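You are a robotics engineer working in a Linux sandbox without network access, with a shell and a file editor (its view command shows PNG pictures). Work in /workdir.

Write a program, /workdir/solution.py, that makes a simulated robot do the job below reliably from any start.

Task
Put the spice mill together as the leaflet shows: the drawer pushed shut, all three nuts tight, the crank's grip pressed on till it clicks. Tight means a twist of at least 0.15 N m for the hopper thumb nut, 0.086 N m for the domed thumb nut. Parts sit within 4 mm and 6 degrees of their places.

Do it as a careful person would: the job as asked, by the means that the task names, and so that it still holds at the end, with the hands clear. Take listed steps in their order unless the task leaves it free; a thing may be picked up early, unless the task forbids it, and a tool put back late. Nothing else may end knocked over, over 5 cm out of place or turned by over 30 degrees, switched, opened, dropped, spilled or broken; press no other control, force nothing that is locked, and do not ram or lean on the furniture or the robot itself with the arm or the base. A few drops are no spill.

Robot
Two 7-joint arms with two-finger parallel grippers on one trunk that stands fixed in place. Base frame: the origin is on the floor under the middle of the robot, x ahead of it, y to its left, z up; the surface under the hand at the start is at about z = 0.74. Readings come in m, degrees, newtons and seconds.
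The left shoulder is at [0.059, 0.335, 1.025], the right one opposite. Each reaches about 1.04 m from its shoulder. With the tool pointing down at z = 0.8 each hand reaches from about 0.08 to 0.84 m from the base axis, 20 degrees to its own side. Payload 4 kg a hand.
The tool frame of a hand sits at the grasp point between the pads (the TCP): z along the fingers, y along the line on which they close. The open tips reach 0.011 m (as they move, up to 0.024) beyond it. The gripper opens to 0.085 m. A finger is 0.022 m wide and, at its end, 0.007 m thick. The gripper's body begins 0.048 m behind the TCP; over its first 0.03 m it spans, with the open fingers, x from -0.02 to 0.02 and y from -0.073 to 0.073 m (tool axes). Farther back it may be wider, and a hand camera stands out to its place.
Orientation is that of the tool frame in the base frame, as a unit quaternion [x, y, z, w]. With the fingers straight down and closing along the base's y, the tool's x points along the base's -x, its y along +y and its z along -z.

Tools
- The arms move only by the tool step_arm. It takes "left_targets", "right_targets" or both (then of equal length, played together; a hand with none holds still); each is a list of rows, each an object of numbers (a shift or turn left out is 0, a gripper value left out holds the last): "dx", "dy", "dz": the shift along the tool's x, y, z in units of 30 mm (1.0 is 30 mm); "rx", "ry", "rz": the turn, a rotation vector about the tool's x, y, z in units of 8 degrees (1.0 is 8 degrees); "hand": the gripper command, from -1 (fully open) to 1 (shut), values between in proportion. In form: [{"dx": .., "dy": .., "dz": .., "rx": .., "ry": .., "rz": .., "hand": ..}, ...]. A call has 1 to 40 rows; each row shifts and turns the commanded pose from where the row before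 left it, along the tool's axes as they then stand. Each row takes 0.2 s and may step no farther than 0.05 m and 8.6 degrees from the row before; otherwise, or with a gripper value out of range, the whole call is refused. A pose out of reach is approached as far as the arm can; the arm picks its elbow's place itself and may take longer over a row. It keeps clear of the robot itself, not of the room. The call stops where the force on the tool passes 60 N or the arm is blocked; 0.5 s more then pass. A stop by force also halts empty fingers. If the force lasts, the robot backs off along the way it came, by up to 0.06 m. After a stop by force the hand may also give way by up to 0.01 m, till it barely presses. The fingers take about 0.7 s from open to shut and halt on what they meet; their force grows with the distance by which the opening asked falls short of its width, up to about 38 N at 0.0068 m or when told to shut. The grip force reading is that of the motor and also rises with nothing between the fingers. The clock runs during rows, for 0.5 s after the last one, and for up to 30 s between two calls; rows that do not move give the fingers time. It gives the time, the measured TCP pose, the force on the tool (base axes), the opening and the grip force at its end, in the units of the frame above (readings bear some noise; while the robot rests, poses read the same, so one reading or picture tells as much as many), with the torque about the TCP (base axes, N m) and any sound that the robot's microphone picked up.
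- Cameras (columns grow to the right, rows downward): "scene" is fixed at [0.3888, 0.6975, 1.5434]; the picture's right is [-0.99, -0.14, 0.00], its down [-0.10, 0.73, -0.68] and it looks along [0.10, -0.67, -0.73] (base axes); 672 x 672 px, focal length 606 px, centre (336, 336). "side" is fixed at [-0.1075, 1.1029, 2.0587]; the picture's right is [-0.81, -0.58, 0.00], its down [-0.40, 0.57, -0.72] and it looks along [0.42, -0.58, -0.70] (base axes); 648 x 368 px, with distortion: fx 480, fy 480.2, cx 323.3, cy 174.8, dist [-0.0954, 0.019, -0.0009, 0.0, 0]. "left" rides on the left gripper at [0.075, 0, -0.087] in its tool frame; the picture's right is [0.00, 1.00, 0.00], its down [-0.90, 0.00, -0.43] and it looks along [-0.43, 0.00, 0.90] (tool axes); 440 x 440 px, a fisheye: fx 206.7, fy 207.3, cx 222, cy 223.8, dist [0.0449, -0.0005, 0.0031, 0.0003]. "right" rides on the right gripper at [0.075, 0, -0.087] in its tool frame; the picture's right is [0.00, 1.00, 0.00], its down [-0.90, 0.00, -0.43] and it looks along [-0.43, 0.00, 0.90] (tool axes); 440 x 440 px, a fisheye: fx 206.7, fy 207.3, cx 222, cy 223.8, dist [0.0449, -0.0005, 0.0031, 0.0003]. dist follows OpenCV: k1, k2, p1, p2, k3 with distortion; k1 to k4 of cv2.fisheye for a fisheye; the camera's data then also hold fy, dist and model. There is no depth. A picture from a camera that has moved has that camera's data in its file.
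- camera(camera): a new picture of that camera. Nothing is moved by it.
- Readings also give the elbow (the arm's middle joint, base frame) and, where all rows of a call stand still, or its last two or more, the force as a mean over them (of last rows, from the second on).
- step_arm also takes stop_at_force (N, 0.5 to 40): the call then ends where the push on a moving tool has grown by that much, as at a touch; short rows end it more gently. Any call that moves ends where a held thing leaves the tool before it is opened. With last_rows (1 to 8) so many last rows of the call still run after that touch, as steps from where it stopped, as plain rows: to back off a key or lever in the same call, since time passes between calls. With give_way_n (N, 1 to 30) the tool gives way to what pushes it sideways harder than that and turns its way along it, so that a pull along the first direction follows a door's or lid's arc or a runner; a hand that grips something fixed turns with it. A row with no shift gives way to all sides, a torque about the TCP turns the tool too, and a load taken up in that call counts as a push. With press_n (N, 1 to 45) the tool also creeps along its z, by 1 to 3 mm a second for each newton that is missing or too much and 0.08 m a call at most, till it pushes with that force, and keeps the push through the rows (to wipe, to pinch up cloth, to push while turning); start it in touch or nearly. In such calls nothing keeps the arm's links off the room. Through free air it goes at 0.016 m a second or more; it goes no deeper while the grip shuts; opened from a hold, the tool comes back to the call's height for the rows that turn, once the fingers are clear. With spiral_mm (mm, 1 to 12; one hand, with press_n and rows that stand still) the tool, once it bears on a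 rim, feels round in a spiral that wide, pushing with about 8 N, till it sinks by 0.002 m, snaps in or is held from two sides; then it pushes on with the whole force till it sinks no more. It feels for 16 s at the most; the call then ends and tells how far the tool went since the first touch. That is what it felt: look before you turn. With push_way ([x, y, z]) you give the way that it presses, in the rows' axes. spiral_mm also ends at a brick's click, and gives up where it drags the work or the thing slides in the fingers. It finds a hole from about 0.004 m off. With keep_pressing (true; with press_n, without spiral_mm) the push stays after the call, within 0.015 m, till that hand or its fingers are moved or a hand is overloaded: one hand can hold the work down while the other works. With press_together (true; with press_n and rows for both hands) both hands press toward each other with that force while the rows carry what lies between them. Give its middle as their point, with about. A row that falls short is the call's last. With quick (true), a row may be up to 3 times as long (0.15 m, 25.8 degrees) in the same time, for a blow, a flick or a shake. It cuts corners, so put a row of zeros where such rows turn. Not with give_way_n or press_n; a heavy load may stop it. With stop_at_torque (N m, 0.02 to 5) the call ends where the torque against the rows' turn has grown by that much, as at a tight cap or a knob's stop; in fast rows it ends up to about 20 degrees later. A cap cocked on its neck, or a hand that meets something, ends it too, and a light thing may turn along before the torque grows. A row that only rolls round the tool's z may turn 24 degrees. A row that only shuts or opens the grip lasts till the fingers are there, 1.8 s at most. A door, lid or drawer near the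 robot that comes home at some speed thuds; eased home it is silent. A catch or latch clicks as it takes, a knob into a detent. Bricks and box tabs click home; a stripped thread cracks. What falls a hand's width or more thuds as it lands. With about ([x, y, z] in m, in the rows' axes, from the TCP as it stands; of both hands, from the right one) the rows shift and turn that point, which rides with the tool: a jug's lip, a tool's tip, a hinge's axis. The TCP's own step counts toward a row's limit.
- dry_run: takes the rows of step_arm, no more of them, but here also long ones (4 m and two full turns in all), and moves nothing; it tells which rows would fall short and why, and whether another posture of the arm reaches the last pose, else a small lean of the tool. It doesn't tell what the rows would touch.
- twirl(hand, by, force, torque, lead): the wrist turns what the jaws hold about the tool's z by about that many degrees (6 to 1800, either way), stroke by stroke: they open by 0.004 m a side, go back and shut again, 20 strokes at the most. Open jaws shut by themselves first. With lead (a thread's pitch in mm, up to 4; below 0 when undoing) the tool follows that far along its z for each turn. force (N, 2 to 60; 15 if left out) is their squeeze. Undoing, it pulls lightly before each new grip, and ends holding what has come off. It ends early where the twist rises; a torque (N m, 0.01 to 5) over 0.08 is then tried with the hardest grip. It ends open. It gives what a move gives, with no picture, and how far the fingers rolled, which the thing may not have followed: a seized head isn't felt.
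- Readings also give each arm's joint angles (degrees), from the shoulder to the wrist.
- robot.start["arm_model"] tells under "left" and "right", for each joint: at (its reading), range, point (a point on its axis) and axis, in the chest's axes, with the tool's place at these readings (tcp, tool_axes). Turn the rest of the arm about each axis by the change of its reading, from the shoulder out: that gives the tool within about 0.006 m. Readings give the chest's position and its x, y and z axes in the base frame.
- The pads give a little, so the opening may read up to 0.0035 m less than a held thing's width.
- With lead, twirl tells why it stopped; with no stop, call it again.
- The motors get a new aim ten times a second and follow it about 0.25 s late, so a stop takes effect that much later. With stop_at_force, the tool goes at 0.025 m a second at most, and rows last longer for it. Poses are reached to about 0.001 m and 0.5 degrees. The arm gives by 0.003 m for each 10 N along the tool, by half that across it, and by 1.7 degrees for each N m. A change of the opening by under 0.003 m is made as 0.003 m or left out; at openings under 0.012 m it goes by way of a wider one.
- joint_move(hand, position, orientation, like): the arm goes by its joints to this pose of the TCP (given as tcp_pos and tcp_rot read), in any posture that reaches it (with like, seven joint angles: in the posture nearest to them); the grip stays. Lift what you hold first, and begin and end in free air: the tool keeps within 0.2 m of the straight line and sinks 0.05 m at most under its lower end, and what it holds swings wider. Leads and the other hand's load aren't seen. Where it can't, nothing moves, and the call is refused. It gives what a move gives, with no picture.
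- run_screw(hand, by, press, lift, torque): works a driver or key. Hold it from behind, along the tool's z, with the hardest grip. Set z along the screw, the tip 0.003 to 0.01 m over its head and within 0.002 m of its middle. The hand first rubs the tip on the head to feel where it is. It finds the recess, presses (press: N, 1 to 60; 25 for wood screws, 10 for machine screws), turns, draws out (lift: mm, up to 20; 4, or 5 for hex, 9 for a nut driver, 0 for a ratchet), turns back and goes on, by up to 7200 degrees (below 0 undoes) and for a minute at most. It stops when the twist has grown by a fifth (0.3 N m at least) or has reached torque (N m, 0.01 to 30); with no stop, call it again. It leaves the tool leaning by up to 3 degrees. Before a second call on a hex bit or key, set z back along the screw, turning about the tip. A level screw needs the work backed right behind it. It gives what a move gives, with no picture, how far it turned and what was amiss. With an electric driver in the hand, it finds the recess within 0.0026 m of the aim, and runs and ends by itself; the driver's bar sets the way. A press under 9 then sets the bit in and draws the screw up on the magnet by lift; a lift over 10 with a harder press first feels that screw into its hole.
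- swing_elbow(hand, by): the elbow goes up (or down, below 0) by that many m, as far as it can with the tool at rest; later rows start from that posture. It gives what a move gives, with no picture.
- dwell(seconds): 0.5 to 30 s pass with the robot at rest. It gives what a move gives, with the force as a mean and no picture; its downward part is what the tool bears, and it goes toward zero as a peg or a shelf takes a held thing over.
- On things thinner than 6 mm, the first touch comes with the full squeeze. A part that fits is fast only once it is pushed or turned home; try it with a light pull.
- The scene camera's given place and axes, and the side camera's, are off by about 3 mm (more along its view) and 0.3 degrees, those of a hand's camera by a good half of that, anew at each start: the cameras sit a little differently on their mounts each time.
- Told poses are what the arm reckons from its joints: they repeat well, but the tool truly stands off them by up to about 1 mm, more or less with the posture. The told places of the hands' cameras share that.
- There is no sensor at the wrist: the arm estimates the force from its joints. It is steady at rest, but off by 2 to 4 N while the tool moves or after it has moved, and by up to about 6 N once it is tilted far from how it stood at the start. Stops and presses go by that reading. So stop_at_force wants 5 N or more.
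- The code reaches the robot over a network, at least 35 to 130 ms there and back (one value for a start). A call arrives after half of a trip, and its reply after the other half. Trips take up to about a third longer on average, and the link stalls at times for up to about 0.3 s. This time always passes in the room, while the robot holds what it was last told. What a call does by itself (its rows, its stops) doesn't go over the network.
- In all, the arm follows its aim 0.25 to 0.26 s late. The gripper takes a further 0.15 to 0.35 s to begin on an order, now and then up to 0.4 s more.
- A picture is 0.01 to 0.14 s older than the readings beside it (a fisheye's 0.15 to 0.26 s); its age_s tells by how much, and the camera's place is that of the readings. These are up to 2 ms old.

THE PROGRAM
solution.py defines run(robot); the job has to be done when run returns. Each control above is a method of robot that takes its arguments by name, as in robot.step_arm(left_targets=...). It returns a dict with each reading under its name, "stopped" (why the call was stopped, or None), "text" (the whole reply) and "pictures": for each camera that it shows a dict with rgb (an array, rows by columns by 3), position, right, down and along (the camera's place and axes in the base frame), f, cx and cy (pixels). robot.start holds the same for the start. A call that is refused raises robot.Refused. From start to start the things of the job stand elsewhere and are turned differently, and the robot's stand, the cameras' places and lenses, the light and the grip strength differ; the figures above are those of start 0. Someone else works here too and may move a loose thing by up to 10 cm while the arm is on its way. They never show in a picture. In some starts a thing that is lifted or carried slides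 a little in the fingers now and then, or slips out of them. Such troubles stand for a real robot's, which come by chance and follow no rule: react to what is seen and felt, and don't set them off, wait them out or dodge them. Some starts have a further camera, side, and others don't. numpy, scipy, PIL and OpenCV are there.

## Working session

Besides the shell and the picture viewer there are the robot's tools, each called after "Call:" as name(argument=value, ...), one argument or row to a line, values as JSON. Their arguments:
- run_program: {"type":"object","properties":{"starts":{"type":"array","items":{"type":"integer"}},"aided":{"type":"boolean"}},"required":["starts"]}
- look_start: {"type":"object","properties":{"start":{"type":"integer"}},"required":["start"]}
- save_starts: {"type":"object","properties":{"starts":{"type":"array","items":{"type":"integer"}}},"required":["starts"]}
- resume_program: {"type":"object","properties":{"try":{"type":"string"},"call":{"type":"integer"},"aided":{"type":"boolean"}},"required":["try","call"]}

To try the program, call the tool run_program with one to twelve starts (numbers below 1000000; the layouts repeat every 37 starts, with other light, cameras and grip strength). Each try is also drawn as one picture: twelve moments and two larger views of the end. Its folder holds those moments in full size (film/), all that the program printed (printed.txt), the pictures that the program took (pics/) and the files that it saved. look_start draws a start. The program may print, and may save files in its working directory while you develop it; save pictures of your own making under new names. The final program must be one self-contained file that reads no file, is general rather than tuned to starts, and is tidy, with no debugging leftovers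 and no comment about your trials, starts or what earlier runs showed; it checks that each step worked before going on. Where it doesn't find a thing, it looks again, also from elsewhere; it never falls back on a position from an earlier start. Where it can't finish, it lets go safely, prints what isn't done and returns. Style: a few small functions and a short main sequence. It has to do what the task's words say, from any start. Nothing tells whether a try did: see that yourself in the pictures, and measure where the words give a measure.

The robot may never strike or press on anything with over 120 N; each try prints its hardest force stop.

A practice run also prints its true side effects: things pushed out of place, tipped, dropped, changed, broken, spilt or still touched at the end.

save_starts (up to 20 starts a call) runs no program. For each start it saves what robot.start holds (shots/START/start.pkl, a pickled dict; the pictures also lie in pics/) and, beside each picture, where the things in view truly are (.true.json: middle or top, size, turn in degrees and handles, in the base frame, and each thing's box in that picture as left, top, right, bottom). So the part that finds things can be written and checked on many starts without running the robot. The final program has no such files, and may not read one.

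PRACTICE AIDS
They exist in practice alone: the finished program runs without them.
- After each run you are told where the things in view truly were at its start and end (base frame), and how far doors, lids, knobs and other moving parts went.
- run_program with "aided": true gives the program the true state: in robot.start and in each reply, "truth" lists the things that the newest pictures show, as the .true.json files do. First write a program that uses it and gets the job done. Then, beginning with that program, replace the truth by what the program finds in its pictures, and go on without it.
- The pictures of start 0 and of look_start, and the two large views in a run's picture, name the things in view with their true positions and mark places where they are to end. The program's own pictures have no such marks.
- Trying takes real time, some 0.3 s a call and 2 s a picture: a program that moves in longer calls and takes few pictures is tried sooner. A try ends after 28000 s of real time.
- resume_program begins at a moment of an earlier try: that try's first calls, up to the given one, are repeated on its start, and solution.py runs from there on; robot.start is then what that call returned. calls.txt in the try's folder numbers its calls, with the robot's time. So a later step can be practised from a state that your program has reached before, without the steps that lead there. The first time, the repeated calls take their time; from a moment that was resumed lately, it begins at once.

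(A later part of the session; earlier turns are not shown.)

```bash
cd /workdir; cat src/f_search.py src/g_plan.py
```

```text
# ---------------------------------------------------------------- finding things in pictures

ENOUGH_CREDIT = 0.46


def find_sheet(thing, guesses, views, span, step):
    """Finds the board or the leaflet within span of one of the guesses."""
    offsets, scored = grid(*[np.arange(-span, span + 1, step)] * 2), []
    for pose in guesses:
        scores = scan(thing.shape, pose, views, offsets)
        scored.append((scores.max(), shift(*offsets[scores.argmax()]) @ pose))
    scored.sort(key=lambda item: -item[0])
    poses = [fit(thing.shape, pose, views, [8, 8, 0.01, 0.01, 0.01, 2]) for _, pose in scored[:10]]
    thing.pose = max(poses, key=lambda pose: support(thing.shape, pose, views)[0])


def find_board(bench, views):
    middles = grid(np.arange(420, 750, 90), np.arange(-100, 300, 90)) + TABLE_TOP * Z
    find_sheet(bench.board, [shift(*p) @ turn(Z, yaw) for p in middles for yaw in range(-12, 13, 2)], views, 42, 7)


def find_leaflet(bench, views):
    guesses = [bench.board.pose @ shift(*p) @ turn(Z, yaw) @ turn(Y, 36)
               for p in grid((215, 275), range(-210, 160, 60)) for yaw in range(-14, 15, 2)]
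    find_sheet(bench.leaflet, guesses, views, 30, 5)


def colour_cast(bench, views):
    """The tint in which the views show the grey board."""
    points = apply(bench.board.pose, grid(range(-150, 151, 20), range(-280, 281, 20)) + 12 * Z)
    return np.median(np.concatenate([view.tints(points) for view in views]), 0)


def likeness(thing, tint):
    return np.exp(-np.sum(((tint - thing.tint) / (0.17, 0.25 + thing.tint[1] / 5)) ** 4, -1))


def likely_spots(bench, thing, views):
    """Where the views agree on the thing's colour or, for a grey thing, on a knot of edges; the best first."""
    xs, ys = np.arange(-260, 300, 4), np.arange(-500, 470, 4)
    points = apply(bench.board.pose, grid(xs, ys))
    points[:, 2] = np.minimum(bench.ground(points), BOARD_TOP) + thing.core[2]
    hiders = [(other.shape, other.pose) for other in bench.standing(thing) if other.radius > 30]
    total, count = 0, 0
    for view in views:
        index = view.index(view.project(points))
        sign = likeness(thing, view.tint) * (5 * view.knots if thing.radius < 30 else 1)
        weight = view.sees(points, hiders) * unit(view.eye - points)[:, 2] ** 2
        total, count = total + weight * np.log(sign[index] + 0.05), count + weight
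    signs = np.exp((total - 0.6) / (count + 0.2)) * (apply(inv(bench.leaflet.pose), points - thing.core)[:, 0] < 5)
    signs *= np.abs(points[:, 1]) < 500
    for other in bench.standing(thing):
        signs *= np.linalg.norm(points - apply(other.pose, other.core), axis=1) > 1.2 * other.radius
    signs *= bench.obstacles(thing, bench.board, bench.leaflet)[1].query(points, distance_upper_bound=20)[0] > 8
    signs = cv2.GaussianBlur(signs.reshape(len(xs), -1), (0, 0), thing.radius ** 1.3 / 20)
    peaks = np.flatnonzero((signs == ndimage.maximum_filter(signs, thing.radius // 2)) & (signs > 0.06))
    return points[peaks[np.argsort(-signs.flat[peaks])]][:7 if thing.tint is GREY else 4]


def ways_to_lie(bench, thing, spot):
    """The poses that the thing may have with its core at spot, also tipped over the board's edge."""
    local = apply(inv(bench.board.pose), spot)[:2]
    axis = np.argmax(np.abs(local) - (165, 300))
    hinge = np.cross(Z, bench.board.pose[:3, axis]) * np.sign(local[axis])
    at_edge = abs(abs(local[axis]) - (165, 300)[axis]) < thing.radius + 12
    step = np.clip(350 / np.abs(thing.shape.high).max(), 6, 20)
    for tip, tilt in itertools.product(np.array([0, 0.5, 1])[:3 if at_edge else 1] * min(30, 800 / thing.radius), thing.tilts):
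        for yaw in np.arange(0, 360 if tilt % 180 else thing.period or 1, step):
            yield shift(*spot) @ turn(hinge, tip) @ turn(Z, yaw) @ turn(Y, tilt) @ shift(*-thing.core)


def nearest_views(bench, thing, spot, views, count=4):
    points = spot + grid(*[(-thing.radius, 0, thing.radius)] * 2)
    hiders = bench.hiders(thing, shift(*spot))
    worth = [view.sees(points, hiders).mean() / np.linalg.norm(view.eye - spot) for view in views]
    return [views[k] for k in np.argsort(worth)[::-1][:count] if worth[k] > 0.4 * max(worth)]


def credit(bench, thing, pose, views):
    """How well edges and colour bear out that the thing has this pose."""
    hiders, body = bench.hiders(thing, pose), apply(pose, 0.85 * thing.shape.skin[::7] + 0.15 * thing.shape.middle)
    tints = np.concatenate([view.tints(body, hiders) for view in views])
    return support(thing.shape, pose, views, hiders)[0] * likeness(thing, np.median(tints, 0)) if len(tints) else 0


def match(bench, thing, spot, views, tries=5):
    """The pose of the thing near spot that the views bear out best, with its credit."""
    views, scored = nearest_views(bench, thing, spot, views), []
    if not views:
        return 0, None
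    offsets = grid(*[np.linspace(-1, 1, 13 if thing.radius > 30 else 9) * (5 + thing.radius / 3)] * 2)
    for pose in ways_to_lie(bench, thing, spot):
        points = apply(pose, thing.shape.edges[::len(thing.shape.edges) // 80 + 1, 0])
        offsets[:, 2] = np.max(bench.ground(points + offsets[:, None], -1.5) - points[:, 2], 1)
        scores = scan(thing.shape, pose, views[:3], offsets)
        scored.append((scores.max(), shift(*offsets[scores.argmax()]) @ pose))
    scored.sort(key=lambda item: -item[0])
    starts = [pose for _, pose in scored[:tries]]
    return best_fit(bench, thing, starts + [starts[0] @ turn(X, 1.5)], views, (3, 3, 2, 2, 1.5, 1.5))


def best_fit(bench, thing, starts, views, reaches):
    """The best of the fits from these starts, with its credit. What stands level on its foot or head stays level."""
    fits = []
    for pose in starts:
        level = abs(wrap(tilt_of(pose), 180)) < 1
        slack = [4, 4, 0.01, 0.01, 0.01, 4 if thing.period else 0.01] if level else [4, 4, 0.7, 2, 2, 5]
        pose = fit(thing.shape, pose, views, slack, bench.hiders(thing, pose), reaches)
        if not level and tilt_of(pose) < (2 if thing.period else 6):
            fits.append(best_fit(bench, thing, [bench.resting(thing, upright(pose))], views, reaches))
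        else:
            fits.append((credit(bench, thing, pose, views) + 0.04 * level, pose))
    return max(fits, key=lambda item: item[0])


def confirm(bench, thing, views):
    """Refines the pose of a thing that should be about where it was; tells whether it is there."""
    offsets = grid(*[np.arange(-24, 25, 2)] * 2)
    shifted = shift(*offsets[scan(thing.shape, thing.pose, views, offsets).argmax()]) @ thing.pose
    score, pose = best_fit(bench, thing, [thing.pose, shifted], views, (5, 4, 3, 2, 2, 1.5))
    if score > ENOUGH_CREDIT:
        bench.put(thing, pose)
    return score > ENOUGH_CREDIT


def search(bench, thing, spots, views):
    """Looks for a thing at the spots; gives those at which it may be, if it is not clearly at any."""
    found = sorted([(*match(bench, thing, spot, views), spot) for spot in spots], key=lambda item: -item[0])
    score, pose, _ = found[0] if found else (0, None, None)
    if thing is bench.case and pose is not None:
        score, pose = best_fit(bench, thing, [pose, pose @ turn(Z, 90)], nearest_views(bench, thing, pose[:3, 3], views), (3, 2, 1.5))
    bench.put(thing, pose if score > ENOUGH_CREDIT else None)
    return [spot for score, _, spot in found[:2] if thing.pose is None and score > ENOUGH_CREDIT / 2]


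# ---------------------------------------------------------------- planning

SPARE_OPENING = 14


def effort(arm, thing, tool, without=()):
    """How awkward it is for the arm to take or leave the thing with its hand at tool; inf where it cannot."""
    bench = arm.bench
    if not arm.spans(tool) or not arm.spans(shift(z=50) @ tool) or bench.headroom(tool, thing.width) < 0.7:
        return np.inf
    points = bench.obstacles(thing, bench.board, *bench.riders(thing), *without)[0]
    gap = min(hand_gap(shift(z=height) @ tool, thing.width + SPARE_OPENING, points) for height in (0, 25, 50))
    joints = arm.solve(tool) if gap > 2.5 else None
    if joints is None or arm.solve(shift(z=50) @ tool) is None:
        return np.inf
    return (joints[6] / 100) ** 2 + (joints[4] / 80) ** 2 + 12 / min(gap, 15) + max(0, 30 - joints[3]) / 15


def easiest(arm, thing, poses, hold, without=()):
    return min(((effort(arm, thing, pose @ hold, without), pose) for pose in poses), key=lambda item: item[0])


def plan_mounting(bench, thing, goals):
    """The arm, hold, pose (one that looks the same) and goal for taking an upright thing straight to a goal."""
    plans = []
    for arm, hold in itertools.product(bench.arms, thing.top_holds()):
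        first, pose = easiest(arm, thing, thing.alike(thing.pose), hold)
        second, goal = easiest(arm, thing, goals, hold, [bench.case, *bench.riders(bench.case)])
        blind = thing.name == "drawer" and hold[1, 0] > 0
        plans.append((first + 2 * second + 4 * blind, arm, hold, pose, goal))
    cost, *plan = min(plans, key=lambda item: item[0])
    return plan if cost < np.inf else None


def in_the_way(site, points, margin=0):
    """Which points lie where the case stands, and which where the drawer is brought up to it."""
    x, y, _ = apply(inv(site), points).T
    return np.maximum(abs(x), abs(y)) < 76 + margin, (abs(x) < 60 + margin) & (y < -60) & (y > -215 - margin)


def free_spots(bench, thing):
    """Places on the board to set a thing down; first those that are roomy, near and in reach of both arms."""
    spots = apply(bench.board.pose, grid(range(-140, 141, 14), range(-275, 276, 14)) + 12 * Z)
    free = bench.obstacles(thing, bench.board)[1].query(spots + 10 * Z)[0] - thing.radius
    edge = cloud(((bench.board.shape, tuple(bench.board.pose.ravel())),))[1].query(spots)[0] - thing.radius
    stretch = np.max([arm.stretch(spots + (WRIST + 60) * Z) for arm in bench.arms], 0)
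    cost = (np.maximum(0, stretch - 660) / 25 + np.maximum(0, 60 - free) / 10 + np.maximum(0, 30 - edge) / 10
            + np.linalg.norm(spots - thing.pose[:3, 3], axis=1) / 300)
    usable = (free > 15) & (edge > 10)
    if bench.site is not None:
        usable &= ~np.any(in_the_way(bench.site, spots, thing.radius + 10), 0)
    return spots[usable][np.argsort(cost[usable])]


def resting_place(arm, thing, hold, tilt, spots):
    """A pose at this tilt, on the first of the spots that suits, in which the arm can leave the thing; or None."""
    bench = arm.bench
    for spot in spots:
        poses = [bench.resting(thing, shift(*spot) @ turn(Z, yaw) @ turn(Y, tilt) @ shift(*-thing.shape.middle))
                 for yaw in range(0, 360, 20)]
        poses = [pose for pose in poses if arm.spans(pose @ hold) and bench.room(thing, pose) > 10
                 and (bench.site is None or not np.any(in_the_way(bench.site, apply(pose, thing.shape.skin))))]
        poses = [pose for pose in poses if tilt == 0 or any(  # it has to be stood up from there
            effort(other, thing, pose @ leaning) < np.inf for other in bench.arms for leaning in thing.hold(np.mean(thing.band), 45))]
        cost, pose = easiest(arm, thing, poses, hold) if poses else (np.inf, None)
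        if cost < np.inf:
            return pose
    return None


def plan_move(bench, thing):
    """The arm, hold, pose and goal for taking a thing to a free spot: upright if that can be done, else on its side."""
    spots, holds = free_spots(bench, thing), list(thing.all_holds())
    for tilt in thing.tilts[:2]:
        rest, options = bench.resting(thing, bench.board.pose @ turn(Y, tilt)), []
        for hold, length in holds:
            leaning = 180 - tilt_of(rest @ hold)
            if leaning < 62 and bench.headroom(rest @ hold, thing.width) > 0.7:
                for pose in thing.alike(thing.pose):
                    tool = pose @ hold
                    if tilt_of(tool) > 118 and abs(tool[2, 1]) < (0.15 if tilt_of(thing.pose) > 40 else 0.5):
                        options.append(((leaning / 30) ** 2 + ((180 - tilt_of(tool)) / 30) ** 2 + 30 / length, hold, pose))
        plans = []
        for (cost, hold, pose), arm in itertools.product(sorted(options, key=lambda item: item[0]), bench.arms):
            cost += effort(arm, thing, pose @ hold)
            if cost < np.inf:
                plans.append((cost, arm, hold, pose))
            if len(plans) == 60:
                break
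        for some, count in ((spots[:12:4], 20), (spots[12::8], 8)):
            for _, arm, hold, pose in sorted(plans, key=lambda item: item[0])[:count]:
                goal = resting_place(arm, thing, hold, tilt, some)
                if goal is not None:
                    return arm, hold, pose, goal
    raise Trouble(f"there is no way to take hold of the {thing.name}")


def plan_site(bench):
    """Where the case is to stand so that the hands reach it and the drawer can go in; and the parts in the way."""
    case, drawer, options = bench.case, bench.things["drawer"], []
    skins = {thing: apply(thing.pose, thing.shape.skin[::5]) for thing in bench.standing(case)}
    skins[bench.board] = skins[bench.board][skins[bench.board][:, 2] > BOARD_TOP + 1]
    marks = np.array([[0, 0, 190], [STUD, STUD, 130], [-STUD, -STUD, 130], [0, -185, 100]]) + WRIST * Z
    for site in [case.pose] + [bench.board.pose @ shift(x, y, 12) @ turn(Z, yaw) for x, y, _ in
                               grid(range(-90, 91, 15), range(-210, 211, 15)) for yaw in range(0, 360, 15)]:
        stretch = np.array([arm.stretch(apply(site, marks)) for arm in bench.arms])
        reached, moved = (stretch > 330) & (stretch < 715), site is not case.pose
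        if not reached.any(0).all() or np.any(np.abs(apply(inv(bench.board.pose), site[:3, 3])[:2]) > (115, 250)):
            continue
        blockers = []
        for thing, skin in skins.items():
            under, before = in_the_way(site, skin, 40 * (thing is bench.leaflet))
            if (under.any() and (moved or thing is bench.leaflet)) or (before.any() and thing is not drawer):
                blockers.append(thing)
        if bench.board not in blockers and bench.leaflet not in blockers:
            cost = sum(1 + thing.radius / 40 for thing in blockers) + (~reached).sum(0) @ [2.5, 0.2, 0.2, 0.3]
            cost += moved * (1.5 + np.linalg.norm(site[:3, 3] - case.pose[:3, 3]) / 200 + abs(rotvec(site @ inv(case.pose))[2]) / 300)
            options.append((cost + max(0, stretch[:, 0].max() - 660) / 100, site, blockers))
    for _, site, blockers in sorted(options, key=lambda item: item[0]):
        if site is case.pose or plan_mounting(bench, case, [site]):
            return site, blockers
    raise Trouble("there is no room for the case")
```

```bash
cd /workdir; cat src/h_skills.py
```

```text
# ---------------------------------------------------------------- looking round

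def take_turn(arm, opening):
    if not arm.partner.busy:
        arm.partner.park()
    arm.set_fingers(opening)


def tour(arm, spots):
    """The views from above the spots."""
    take_turn(arm, FULL_OPENING)
    views, lowest = [], arm.bench.obstacles(arm.bench.leaflet)[0][:, 2].max() + 50
    for x, y, z in spots:
        goal = shift(x, y, max(z, lowest)) @ turn(Z, 90 * arm.side) @ DOWN @ shift(-75)
        goal[1, 3] = np.clip(goal[1, 3], -430, 430)
        nearer = (shift(-back) @ goal for back in range(0, 400, 15))
        arm.go(next((pose for pose in nearer if arm.solve(pose) is not None), goal))
        views.append(arm.look())
    return views


def tour_board(arm, aside=0):
    spots = [(x + aside, (y + aside) * arm.side - 10, 165) for x, y in ((-85, 275), (125, 275), (125, 90), (-85, 90))]
    return tour(arm, apply(arm.bench.board.pose, spots))


def find_furniture(bench, aside):
    """Finds the board and the leaflet, tunes the cameras, and gives the close views of the board."""
    views = {arm: [] for arm in bench.arms}
    for arm in bench.arms:
        arm.set_fingers(FULL_OPENING)
        views[arm].append(arm.look())
    for arm in bench.arms:
        arm.settle(arm.home, arm.solve(arm.home))
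    for arm in bench.arms:
        views[arm] += tour(arm, [(540 + aside, 80 + 110 * arm.side, 1050)])
    find_board(bench, sum(views.values(), []))
    for arm in bench.arms:
        views[arm] += tour_board(arm, aside)
        arm.calibrate(views[arm])
        cast = colour_cast(bench, views[arm])
        arm.cast += cast
        for view in views[arm]:
            view.tint -= cast
    bench.board.pose = fit(bench.board.shape, bench.board.pose, sum(views.values(), []), [8, 8, 0.01, 0.01, 0.01, 2])
    find_leaflet(bench, sum(views.values(), []))
    return [view for some in views.values() for view in some[1:]]


def peek(bench, points, eyes):
    """A view of the points, past the fingers, from one of the eyes, the earlier ones preferred; or None."""
    options = []
    for (rank, eye), lean, yaw in itertools.product(enumerate(eyes), (0, 20, 40), range(0, 360, 30)):
        rays = unit(points - eye)
        tool = shift(*eye) @ turn(unit(np.cross(rays.mean(0), Z)), lean) @ turn(Z, yaw) @ DOWN @ shift(*-CAMERA_MOUNT[:3, 3])
        askew = np.degrees(np.arccos(rays @ (tool @ CAMERA_MOUNT)[:3, 2])).max()
        if askew < 48 and hand_gap(tool, FULL_OPENING, np.concatenate([eye + far * rays for far in range(50, 141, 6)])) > 3:
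            options += [(rank + (askew + lean) / 25 + 0.5 * (arm.aim is arm.home), arm, tool)
                        for arm in bench.arms if arm.spans(tool)]
    for _, arm, tool in sorted(options, key=lambda item: item[0]):
        if bench.clearance(tool, FULL_OPENING) > 22 and arm.solve(tool) is not None:
            take_turn(arm, FULL_OPENING)
            arm.go(tool)
            return arm.look()
    return None


def peek_round(bench, spot):
    """Close views of a spot from up to three sides."""
    points = spot + grid(*[(-20, 0, 20)] * 2)
    views = [peek(bench, points, [spot + apply(turn(Z, side + aside), (far, 0, high))
                                  for far, high in ((70, 130), (110, 170)) for aside in (0, 30, -30)])
             for side in (90, 180, 270)]
    return [view for view in views if view]


def survey(bench, aside=0):
    """Looks the table over from spots shifted by aside: is all where it was, and where is what is missing?"""
    if bench.leaflet.pose is None:
        views = find_furniture(bench, aside)
    else:
        views = [view for arm in bench.arms for view in tour_board(arm, aside)]
    loose, before = [thing for thing in (bench.case, *bench.parts) if thing.seat is None], bench.case.pose
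    for thing in loose:
        if thing.pose is not None and not confirm(bench, thing, nearest_views(bench, thing, thing.pose[:3, 3], views)):
            bench.put(thing, None)
    doubts = [(thing, spot) for thing in loose if thing.pose is None
              for spot in search(bench, thing, likely_spots(bench, thing, views), views)]
    if before is not None:  # from above, the open side of the case looks like the side across from it
        found = before if bench.case.pose is None else bench.case.pose
        bench.put(bench.case, found if found[:3, 0] @ before[:3, 0] > 0 else found @ turn(Z, 180))
    for thing, spot in doubts:
        if thing.pose is None:
            search(bench, thing, [spot], peek_round(bench, spot))


# ---------------------------------------------------------------- taking and leaving things

PECKS = [(0, 0)] + [(radius * np.cos(angle), radius * np.sin(angle))
                    for radius, count in ((0.9, 4), (1.8, 8)) for angle in np.arange(count) * 2 * np.pi / count]


def sight(arm, thing, views=()):
    """Looks at a thing from where the hand is, to learn just where it stands."""
    views = [*views, arm.look()]
    if arm.held:
        refit(arm, views[-1])
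    if not confirm(arm.bench, thing, views):
        raise Trouble(f"the {thing.name} is not where it was")
    return views


def refit(arm, view, lifted=True):
    """Corrects how the load sits in the hand; once lifted it can only sink, and swing about the line between the pads."""
    thing, before = arm.held, view.tool @ arm.in_hand
    pads = shift(*apply(view.tool, (tip_reach(arm.opening) - 6) * Z)) @ turn(Z, heading(view.tool[:3, 1]) - 90)
    lever = apply(inv(pads) @ before, thing.shape.middle)[0]
    slack = [0.1, 0.01, 2, 0.01, 0.2 + abs(lever) / 10, 0.01] if lifted else [1, 0.2, 0.01, 0.01, 0.01, 0.01]
    slips = [(0, 0), *itertools.product((2, 5), {0, np.clip(round(lever / 20), -1, 1) * 5})][:None if lifted else 1]
    poses = [fit(thing.shape, pads @ shift(z=-sink) @ turn(Y, swing) @ inv(pads) @ before, [view], slack, (), (3, 2, 2, 1.5), pads)
             for sink, swing in slips]
    arm.in_hand = inv(view.tool) @ max(poses, key=lambda pose: support(thing.shape, pose, [view])[0] + 0.05 * (pose is poses[0]))
    arm.check_load()


def come_down(arm, thing, hold):
    """Brings the open hand round a thing, by sight."""
    take_turn(arm, thing.width + SPARE_OPENING)
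    arm.go(shift(z=50) @ thing.pose @ hold)
    before, views = thing.pose, sight(arm, thing)
    if np.linalg.norm(thing.pose[:3, 3] - before[:3, 3]) > 6 and effort(arm, thing, thing.pose @ hold) == np.inf:
        raise Trouble(f"the {thing.name} has moved")
    arm.line(shift(z=22) @ thing.pose @ hold, 12)
    sight(arm, thing, views)
    if not arm.line(thing.pose @ hold, 5, stop_at_force=7):
        raise Trouble(f"the fingers met something at the {thing.name}")
    arm.settle(thing.pose @ hold)


def pick(arm, thing, hold, pose):
    arm.bench.put(thing, pose)
    come_down(arm, thing, hold)
    arm.set_fingers(0)
    if not max(2, thing.width - 5) < arm.opening < thing.width + 3:
        raise Trouble(f"the fingers did not close on the {thing.name}")
    arm.held, arm.in_hand = thing, inv(arm.pose) @ thing.pose
    arm.in_hand[1, 3] = inv(hold)[1, 3]
    refit(arm, arm.look(), lifted=False)
    arm.rise(15, 5)
    refit(arm, arm.look())


def put_down(arm, goal):
    """Leaves the load at goal and looks how it has come to stand."""
    bench, thing = arm.bench, arm.held
    arm.go(shift(z=14) @ goal @ inv(arm.in_hand), 12)
    refit(arm, arm.look())
    arm.line(shift(z=5) @ goal @ inv(arm.in_hand), 5)
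    arm.line(shift(z=-1) @ goal @ inv(arm.in_hand), 2, stop_at_force=5)
    arm.release()
    arm.withdraw()
    bench.put(thing, goal)
    sight(arm, thing)


def set_aside(bench, thing):
    arm, hold, pose, goal = plan_move(bench, thing)
    pick(arm, thing, hold, pose)
    put_down(arm, goal)


def fetch(bench, thing, seats):
    """Picks a part up for one of its seats, after standing it up within reach if need be; gives the arm and the seat."""
    for _ in range(5):
        if thing.pose is None or bench.case.pose is None:
            raise Trouble(f"the {'case' if bench.case.pose is None else thing.name} was not found")
        plan = tilt_of(thing.pose) < 2.5 and plan_mounting(bench, thing, [bench.case.pose @ seat for seat in seats])
        if plan:
            arm, hold, pose, goal = plan
            pick(arm, thing, hold, pose)
            return arm, inv(bench.case.pose) @ goal
        set_aside(bench, thing)
    raise Trouble(f"the {thing.name} could not be made ready")


def lower(arm, seat, start):
    """Lets the load down on its seat in the case, feeling for the way from start mm over it on."""
    case = arm.bench.case

    def over(x, y, z):
        return case.pose @ shift(x, y, z) @ seat @ inv(arm.in_hand)

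    arm.go(over(0, 0, start + 30), 12)
    sight(arm, case)
    arm.line(over(0, 0, start + 5), 10)
    height, misses = start + 1, 0
    while misses < len(PECKS):
        sight(arm, case)
        arm.settle(over(*PECKS[misses], height + 2))
        arm.line(over(*PECKS[misses], -2), 2, stop_at_force=5)
        reached = (inv(case.pose @ seat) @ arm.load)[2, 3]
        if reached < 2.5:
            return
        height, misses = reached, 0 if reached < height - 5 else misses + 1
        arm.rise(3)
    arm.rise(start + 10 - height, 5)
    raise Trouble(f"the {arm.held.name} did not go down on its seat")


def leave(arm, seat):
    """Lets go of a mounted part and looks that it stays on its seat."""
    bench, thing = arm.bench, arm.held
    arm.release()
    thing.seat = seat
    arm.rise(50, 10)
    if credit(bench, thing, bench.case.pose @ seat, sight(arm, bench.case)) < 0:
        thing.seat = thing.pose = None
        raise Trouble(f"the {thing.name} is not on its seat")


def mount(bench, name, seats, start):
    thing = bench.things[name]
    if thing.seat is None:
        arm, seat = fetch(bench, thing, seats)
        lower(arm, seat, start)
        leave(arm, seat)


def let_go(bench):
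    """Frees both hands: a load is set down, fingers are opened and drawn back."""
    for arm in bench.arms:
        if arm.held:
            arm.rise(30, 10)
            thing = arm.held
            spots = free_spots(bench, thing)[::4]
            goals = (resting_place(arm, thing, inv(arm.in_hand), tilt, spots[:15]) for tilt in thing.tilts)
            put_down(arm, next((goal for goal in goals if goal is not None), bench.resting(thing, thing.pose)))
        elif arm.aim is not arm.home:
            arm.set_fingers(min(FULL_OPENING, arm.opening + 8))
            arm.withdraw()
```

```bash
cd /workdir; cat src/i_steps.py
```

```text
# ---------------------------------------------------------------- the steps of the leaflet

FRONT, SHUT = np.array([0, -58.5, 30]), shift(0, -6, FLOOR)
NUT_SEAT, DOME_SEAT, THREAD = DECK + 4, DECK + 74, 5.5


def all_round(seat):
    return [seat @ turn(Z, angle) for angle in range(0, 360, 15)]


def view_front(bench, pose, sideways):
    """A view of the side of the case that is its front if it has this pose; None if no hand gets there."""
    eyes = [FRONT + (x, -out, up) for out, up in ((130, 125), (110, 150), (160, 165), (80, 150), (110, 200)) for x in sideways]
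    return peek(bench, apply(pose, [FRONT + (x, -5, -5) for x in range(-54, 55, 9)]), apply(pose, eyes))


def openness(view, pose):
    """How much darker the middle of the front is than the ends of the walls beside it."""
    def shade(xs):
        points = apply(pose, [(x, FRONT[1], z) for x in xs for z in range(14, 36, 2)])
        return np.log(np.median(view.image[view.index(view.project(points))][:, 0]) + 5)
    return max(shade(side * np.arange(50, 57)) - shade(side * np.arange(38, 45)) for side in (-1, 1))


def find_front(bench):
    case, signs = bench.case, []
    for spin in (0, 180):
        view = view_front(bench, case.pose @ turn(Z, spin), (0, 40, -40, 80, -80))
        signs.append(openness(view, case.pose @ turn(Z, spin)) if view and confirm(bench, case, [view]) else None)
    if signs == [None, None]:
        raise Trouble("the sides of the case could not be seen")
    bench.put(case, case.pose @ turn(Z, 180 * np.argmax([0.3 if sign is None else sign for sign in signs])))


def place_case(bench):
    """Sees to it that the case stands in reach, with room before its open side."""
    if bench.case.pose is None:
        raise Trouble("the case was not found")
    find_front(bench)
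    for _ in range(10):
        bench.site, blockers = plan_site(bench)
        if blockers:
            set_aside(bench, blockers[0])
        elif bench.site is bench.case.pose:
            return
        else:
            arm, hold, pose, goal = plan_mounting(bench, bench.case, [bench.site])
            pick(arm, bench.case, hold, pose)
            put_down(arm, goal)
    raise Trouble("no room could be made before the case")


def insert_drawer(bench):
    case, drawer = bench.case, bench.things["drawer"]
    if bench.site is None or np.abs(case.pose - bench.site).max() > 20:
        place_case(bench)
    arm, _ = fetch(bench, drawer, [shift(0, -130, FLOOR)])

    def at(y, x=0.0, z=0.0):
        return case.pose @ shift(x, y, FLOOR + 2.2 + z) @ inv(arm.in_hand)

    arm.go(at(-135), 8)
    for x, z in ((0, 0), (0, 2), (1.2, 0.5), (-1.2, 0.5), (0, -1.5), (0, 4)):
        for _ in range(2):
            sight(arm, case)
            arm.settle(at(-127, x, z))
        free = arm.line(at(-108, x, z), 3, stop_at_force=6)
        sight(arm, case)
        if free and (inv(case.pose) @ arm.load)[1, 3] > -110:
            break
        arm.line(at(-132), 5)
    else:
        raise Trouble("the drawer did not go into the case")
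    for y in (-85, -48):
        arm.line(at(y), 4, stop_at_force=8)
        sight(arm, case)
    drawer.seat = inv(case.pose) @ arm.load
    arm.release()
    arm.rise(60, 10)
    bench.site = None


def drawer_out(bench):
    """Looks how far the drawer stands out of the case."""
    case, drawer = bench.case, bench.things["drawer"]
    view = view_front(bench, case.pose, (80, -80, 40, -40, 0))
    if view is None or not confirm(bench, case, [view]):
        raise Trouble("the front of the case could not be seen")
    hiders = bench.hiders(drawer, case.pose)
    out = max(np.arange(-1, 80), key=lambda y: support(drawer.shape, case.pose @ shift(y=-y) @ SHUT, [view], hiders)[0])
    drawer.seat = shift(y=-out) @ SHUT
    bench.put(case, case.pose)
    return out


def shut_drawer(bench):
    """Pushes the knob with the edge of the shut fingers till the drawer is seen to be home."""
    def pusher(out, side):
        return (bench.case.pose @ shift(0, -76 - out, 29) @ turn(X, 20) @ turn(Z, 90 * side) @ DOWN @ shift(11 * side, 0, -18))

    for _ in range(4):
        out = drawer_out(bench)
        if out < 2:
            return
        ways = [(arm, side) for side in (1, -1) for arm in sorted(bench.arms, key=lambda arm: arm.aim is arm.home)
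                if bench.clearance(pusher(out + 12, side), 0) > 3
                and all(arm.solve(pusher(y, side)) is not None for y in (out + 12, -3))]
        if not ways:
            break
        arm, side = ways[0]
        take_turn(arm, 0)
        arm.go(pusher(out + 12, side), 10)
        arm.line(pusher(-3, side), 4, stop_at_force=8)
        arm.line(pusher(25, side), 10)
        bench.things["drawer"].seat = SHUT
        bench.put(bench.case, bench.case.pose)
    raise Trouble("the drawer is not shut")


def tighten(arm, nut, seat, torque):
    """Runs a nut down its thread to its seat, till it takes the torque."""
    hold = nut.top_holds()[0]
    _, pose = easiest(arm, nut, nut.alike(nut.pose), hold)
    nut.pose = pose
    come_down(arm, nut, hold)
    arm.set_fingers(nut.width - 3)
    arm.follow([arm.aim @ turn(Z, 6 * k) for k in range(6)], press_n=4)
    if not any(arm.twirl(720, torque) for _ in range(7)):
        raise Trouble(f"the {nut.name} did not get tight")
    for _ in range(3):
        before = arm.aim
        if arm.twirl(120, torque) and abs(rotvec(inv(before) @ arm.aim)[2]) < 15:
            break
    nut.seat = seat
    arm.rise(50, 10)


def fit_nut(bench, name, side):
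    nut, seat = bench.things[name], shift(side * STUD, side * STUD, NUT_SEAT)
    mount(bench, name, all_round(shift(z=THREAD) @ seat), STUD_TOP - NUT_SEAT - THREAD)
    arm = min(bench.arms, key=lambda arm: easiest(arm, nut, nut.alike(nut.pose), nut.top_holds()[0])[0] + (arm.aim is arm.home))
    tighten(arm, nut, seat, 0.2)


def plan_steadying(bench, crank):
    """The arm and pose for keeping the crank's end between the fingers while the other hand is on the nut, with a cost."""
    tool = crank @ shift(CRANK_PIN) @ turn(Y, 60) @ turn(Z, 180) @ DOWN @ shift(z=8 - tip_reach(22))
    points = bench.obstacles(*bench.riders(bench.case))[0]
    for arm in sorted(bench.arms, key=lambda arm: -arm.side * crank[1, 0]):
        joints = [arm.solve(tool @ shift(z=-back)) for back in (0, 35)]
        if (all(angles is not None for angles in joints) and hand_gap(tool @ shift(z=-35), 40, points) > 15
                and arm.partner.spans(shift(*crank[:3, 3] + 90 * Z) @ DOWN)):
            return abs(joints[0][4]) / 100 + abs(joints[0][6]) / 200 - arm.side * crank[1, 0], arm, tool
    return np.inf, None, None


def square_spindle(bench, seat):
    """Pinches the spindle's square and turns it to suit the crank's seat; learns just where the spindle stands."""
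    case, spindle = bench.case, bench.things["spindle"]
    hold = shift(z=64 + tip_reach(7)) @ DOWN
    _, arm, yaw = min(((abs(joints[6]) + 50 * (arm.aim is arm.home), arm, yaw) for arm in bench.arms
                       for yaw in heading(seat[:3, 0]) + np.arange(0, 360, 90)
                       if (joints := arm.solve(shift(z=30) @ spindle.pose @ turn(Z, yaw - heading(spindle.seat[:3, 0])) @ hold)) is not None),
                      key=lambda item: item[0], default=(0, None, 0))
    if arm is None:
        raise Trouble("no hand reaches the spindle")

    def pinch(spin, up=0):
        return case.pose @ shift(*spindle.seat[:3, 3] + up * Z) @ turn(Z, yaw + spin) @ hold

    take_turn(arm, 18)
    arm.go(pinch(0, 25))
    reseat(bench, spindle, sight(arm, case))
    arm.line(pinch(0), 5, stop_at_force=6)
    for spin in (0, 45, 22, -22):
        arm.line(pinch(spin))
        arm.set_fingers(0)
        arm.follow([arm.aim] * 3)
        if arm.opening < 7.9:
            break
        arm.set_fingers(18)
    arm.line(pinch(0))
    arm.set_fingers(18)
    arm.rise(25)
    spindle.seat = shift(*spindle.seat[:3, 3]) @ turn(Z, yaw)
    reseat(bench, spindle, sight(arm, case))


def reseat(bench, part, views):
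    """Learns from the views just how a mounted part sits in the case."""
    pose = fit(part.shape, part.pose, views, [2, 2, 0.01, 0.01, 0.01, 3 if part.period else 0.01],
               bench.hiders(part, part.pose), (3, 2, 2, 1.5))
    part.pose, part.seat = pose, inv(bench.case.pose) @ pose


def fit_crank(bench):
    """The crank points to a corner of the case if it can, so that pressing on its end will not tip the mill."""
    seat = min((shift(z=DECK + CRANK_SEAT) @ turn(Z, yaw) for yaw in range(0, 360, 15)),
               key=lambda seat: plan_steadying(bench, bench.case.pose @ seat)[0] + abs(wrap(heading(seat[:3, 0]) - 45, 90)) / 10)
    square_spindle(bench, seat)
    mount(bench, "crank", [shift(*bench.things["spindle"].seat[:2, 3]) @ seat], 23)


def read_crank(bench):
    """Looks where the crank points."""
    case, crank = bench.case, bench.things["crank"]
    view = peek(bench, apply(crank.pose, grid(range(0, 100, 12), (-10, 10))), [apply(crank.pose, (x, y, z)) for z in (165, 200) for x, y in ((60, 70), (60, -70), (130, 0), (-20, 0))])
    if view is None or not confirm(bench, case, [view]):
        raise Trouble("the crank could not be seen")
    crank.pose = max((crank.pose @ turn(Z, yaw) for yaw in range(0, 360, 3)), key=lambda pose: support(crank.shape, pose, [view])[0])
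    reseat(bench, crank, [view])


def fit_dome(bench):
    """Screws the domed nut on while the other hand keeps the crank, and with it the spindle, from turning."""
    dome, seat = bench.things["domed nut"], shift(*bench.things["spindle"].seat[:2, 3], DOME_SEAT)
    mount(bench, dome.name, all_round(shift(z=THREAD) @ seat), 6.5)
    read_crank(bench)
    _, arm, tool = plan_steadying(bench, bench.things["crank"].pose)
    if arm is None:
        raise Trouble("no hand reaches the crank's end")
    take_turn(arm, 40)
    arm.go(tool @ shift(z=-35))
    if not arm.line(tool, 6, stop_at_force=7):
        raise Trouble("the fingers met the crank")
    arm.set_fingers(22)
    arm.busy = True
    try:
        tighten(arm.partner, dome, seat, 0.15)
    finally:
        arm.busy = False
    arm.partner.park()
    arm.set_fingers(40)
    arm.withdraw()


def fit_grip(bench):
    crank = bench.things["crank"]
    read_crank(bench)
    mount(bench, "grip", all_round(crank.seat @ shift(CRANK_PIN, 0, 7)), 12.5)


STEPS = {
    "stand the case in reach": place_case,
    "slide the drawer in": insert_drawer,
    "push the drawer shut": shut_drawer,
    "set the grinding ring in": lambda bench: mount(bench, "ring", all_round(shift(z=DECK)), 6),
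    "set the spindle in": lambda bench: mount(bench, "spindle", all_round(shift(z=DECK)), 16),
    "set the hopper on": lambda bench: mount(bench, "hopper", [shift(z=DECK) @ turn(Z, yaw) for yaw in (45, 225)], 46),
    "tighten the first hopper nut": lambda bench: fit_nut(bench, "first nut", 1),
    "tighten the second hopper nut": lambda bench: fit_nut(bench, "second nut", -1),
    "set the crank on": fit_crank,
    "tighten the domed nut": fit_dome,
    "press the grip on": fit_grip,
    "see that the drawer is still shut": shut_drawer,
}


def attempt(robot, bench, step):
    """Does a step; after a trouble it frees the hands, looks the table over anew and tries again."""
    for count in range(8):
        try:
            if count:
                let_go(bench)
            if count or bench.leaflet.pose is None:
                survey(bench, (0, 25, -25)[count % 3])
            step(bench)
            return True
        except (Trouble, robot.Refused) as trouble:
            print("Trouble:", trouble)
    return False


def stand_clear(bench):
    let_go(bench)
    for arm in bench.arms:
        arm.park()


def run(robot):
    bench, left = Bench(robot), list(STEPS)
    while left and attempt(robot, bench, STEPS[left[0]]):
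        left.pop(0)
    attempt(robot, bench, stand_clear)
    print("Not done: " + "; ".join(left) if left else "The spice mill is put together.")
```

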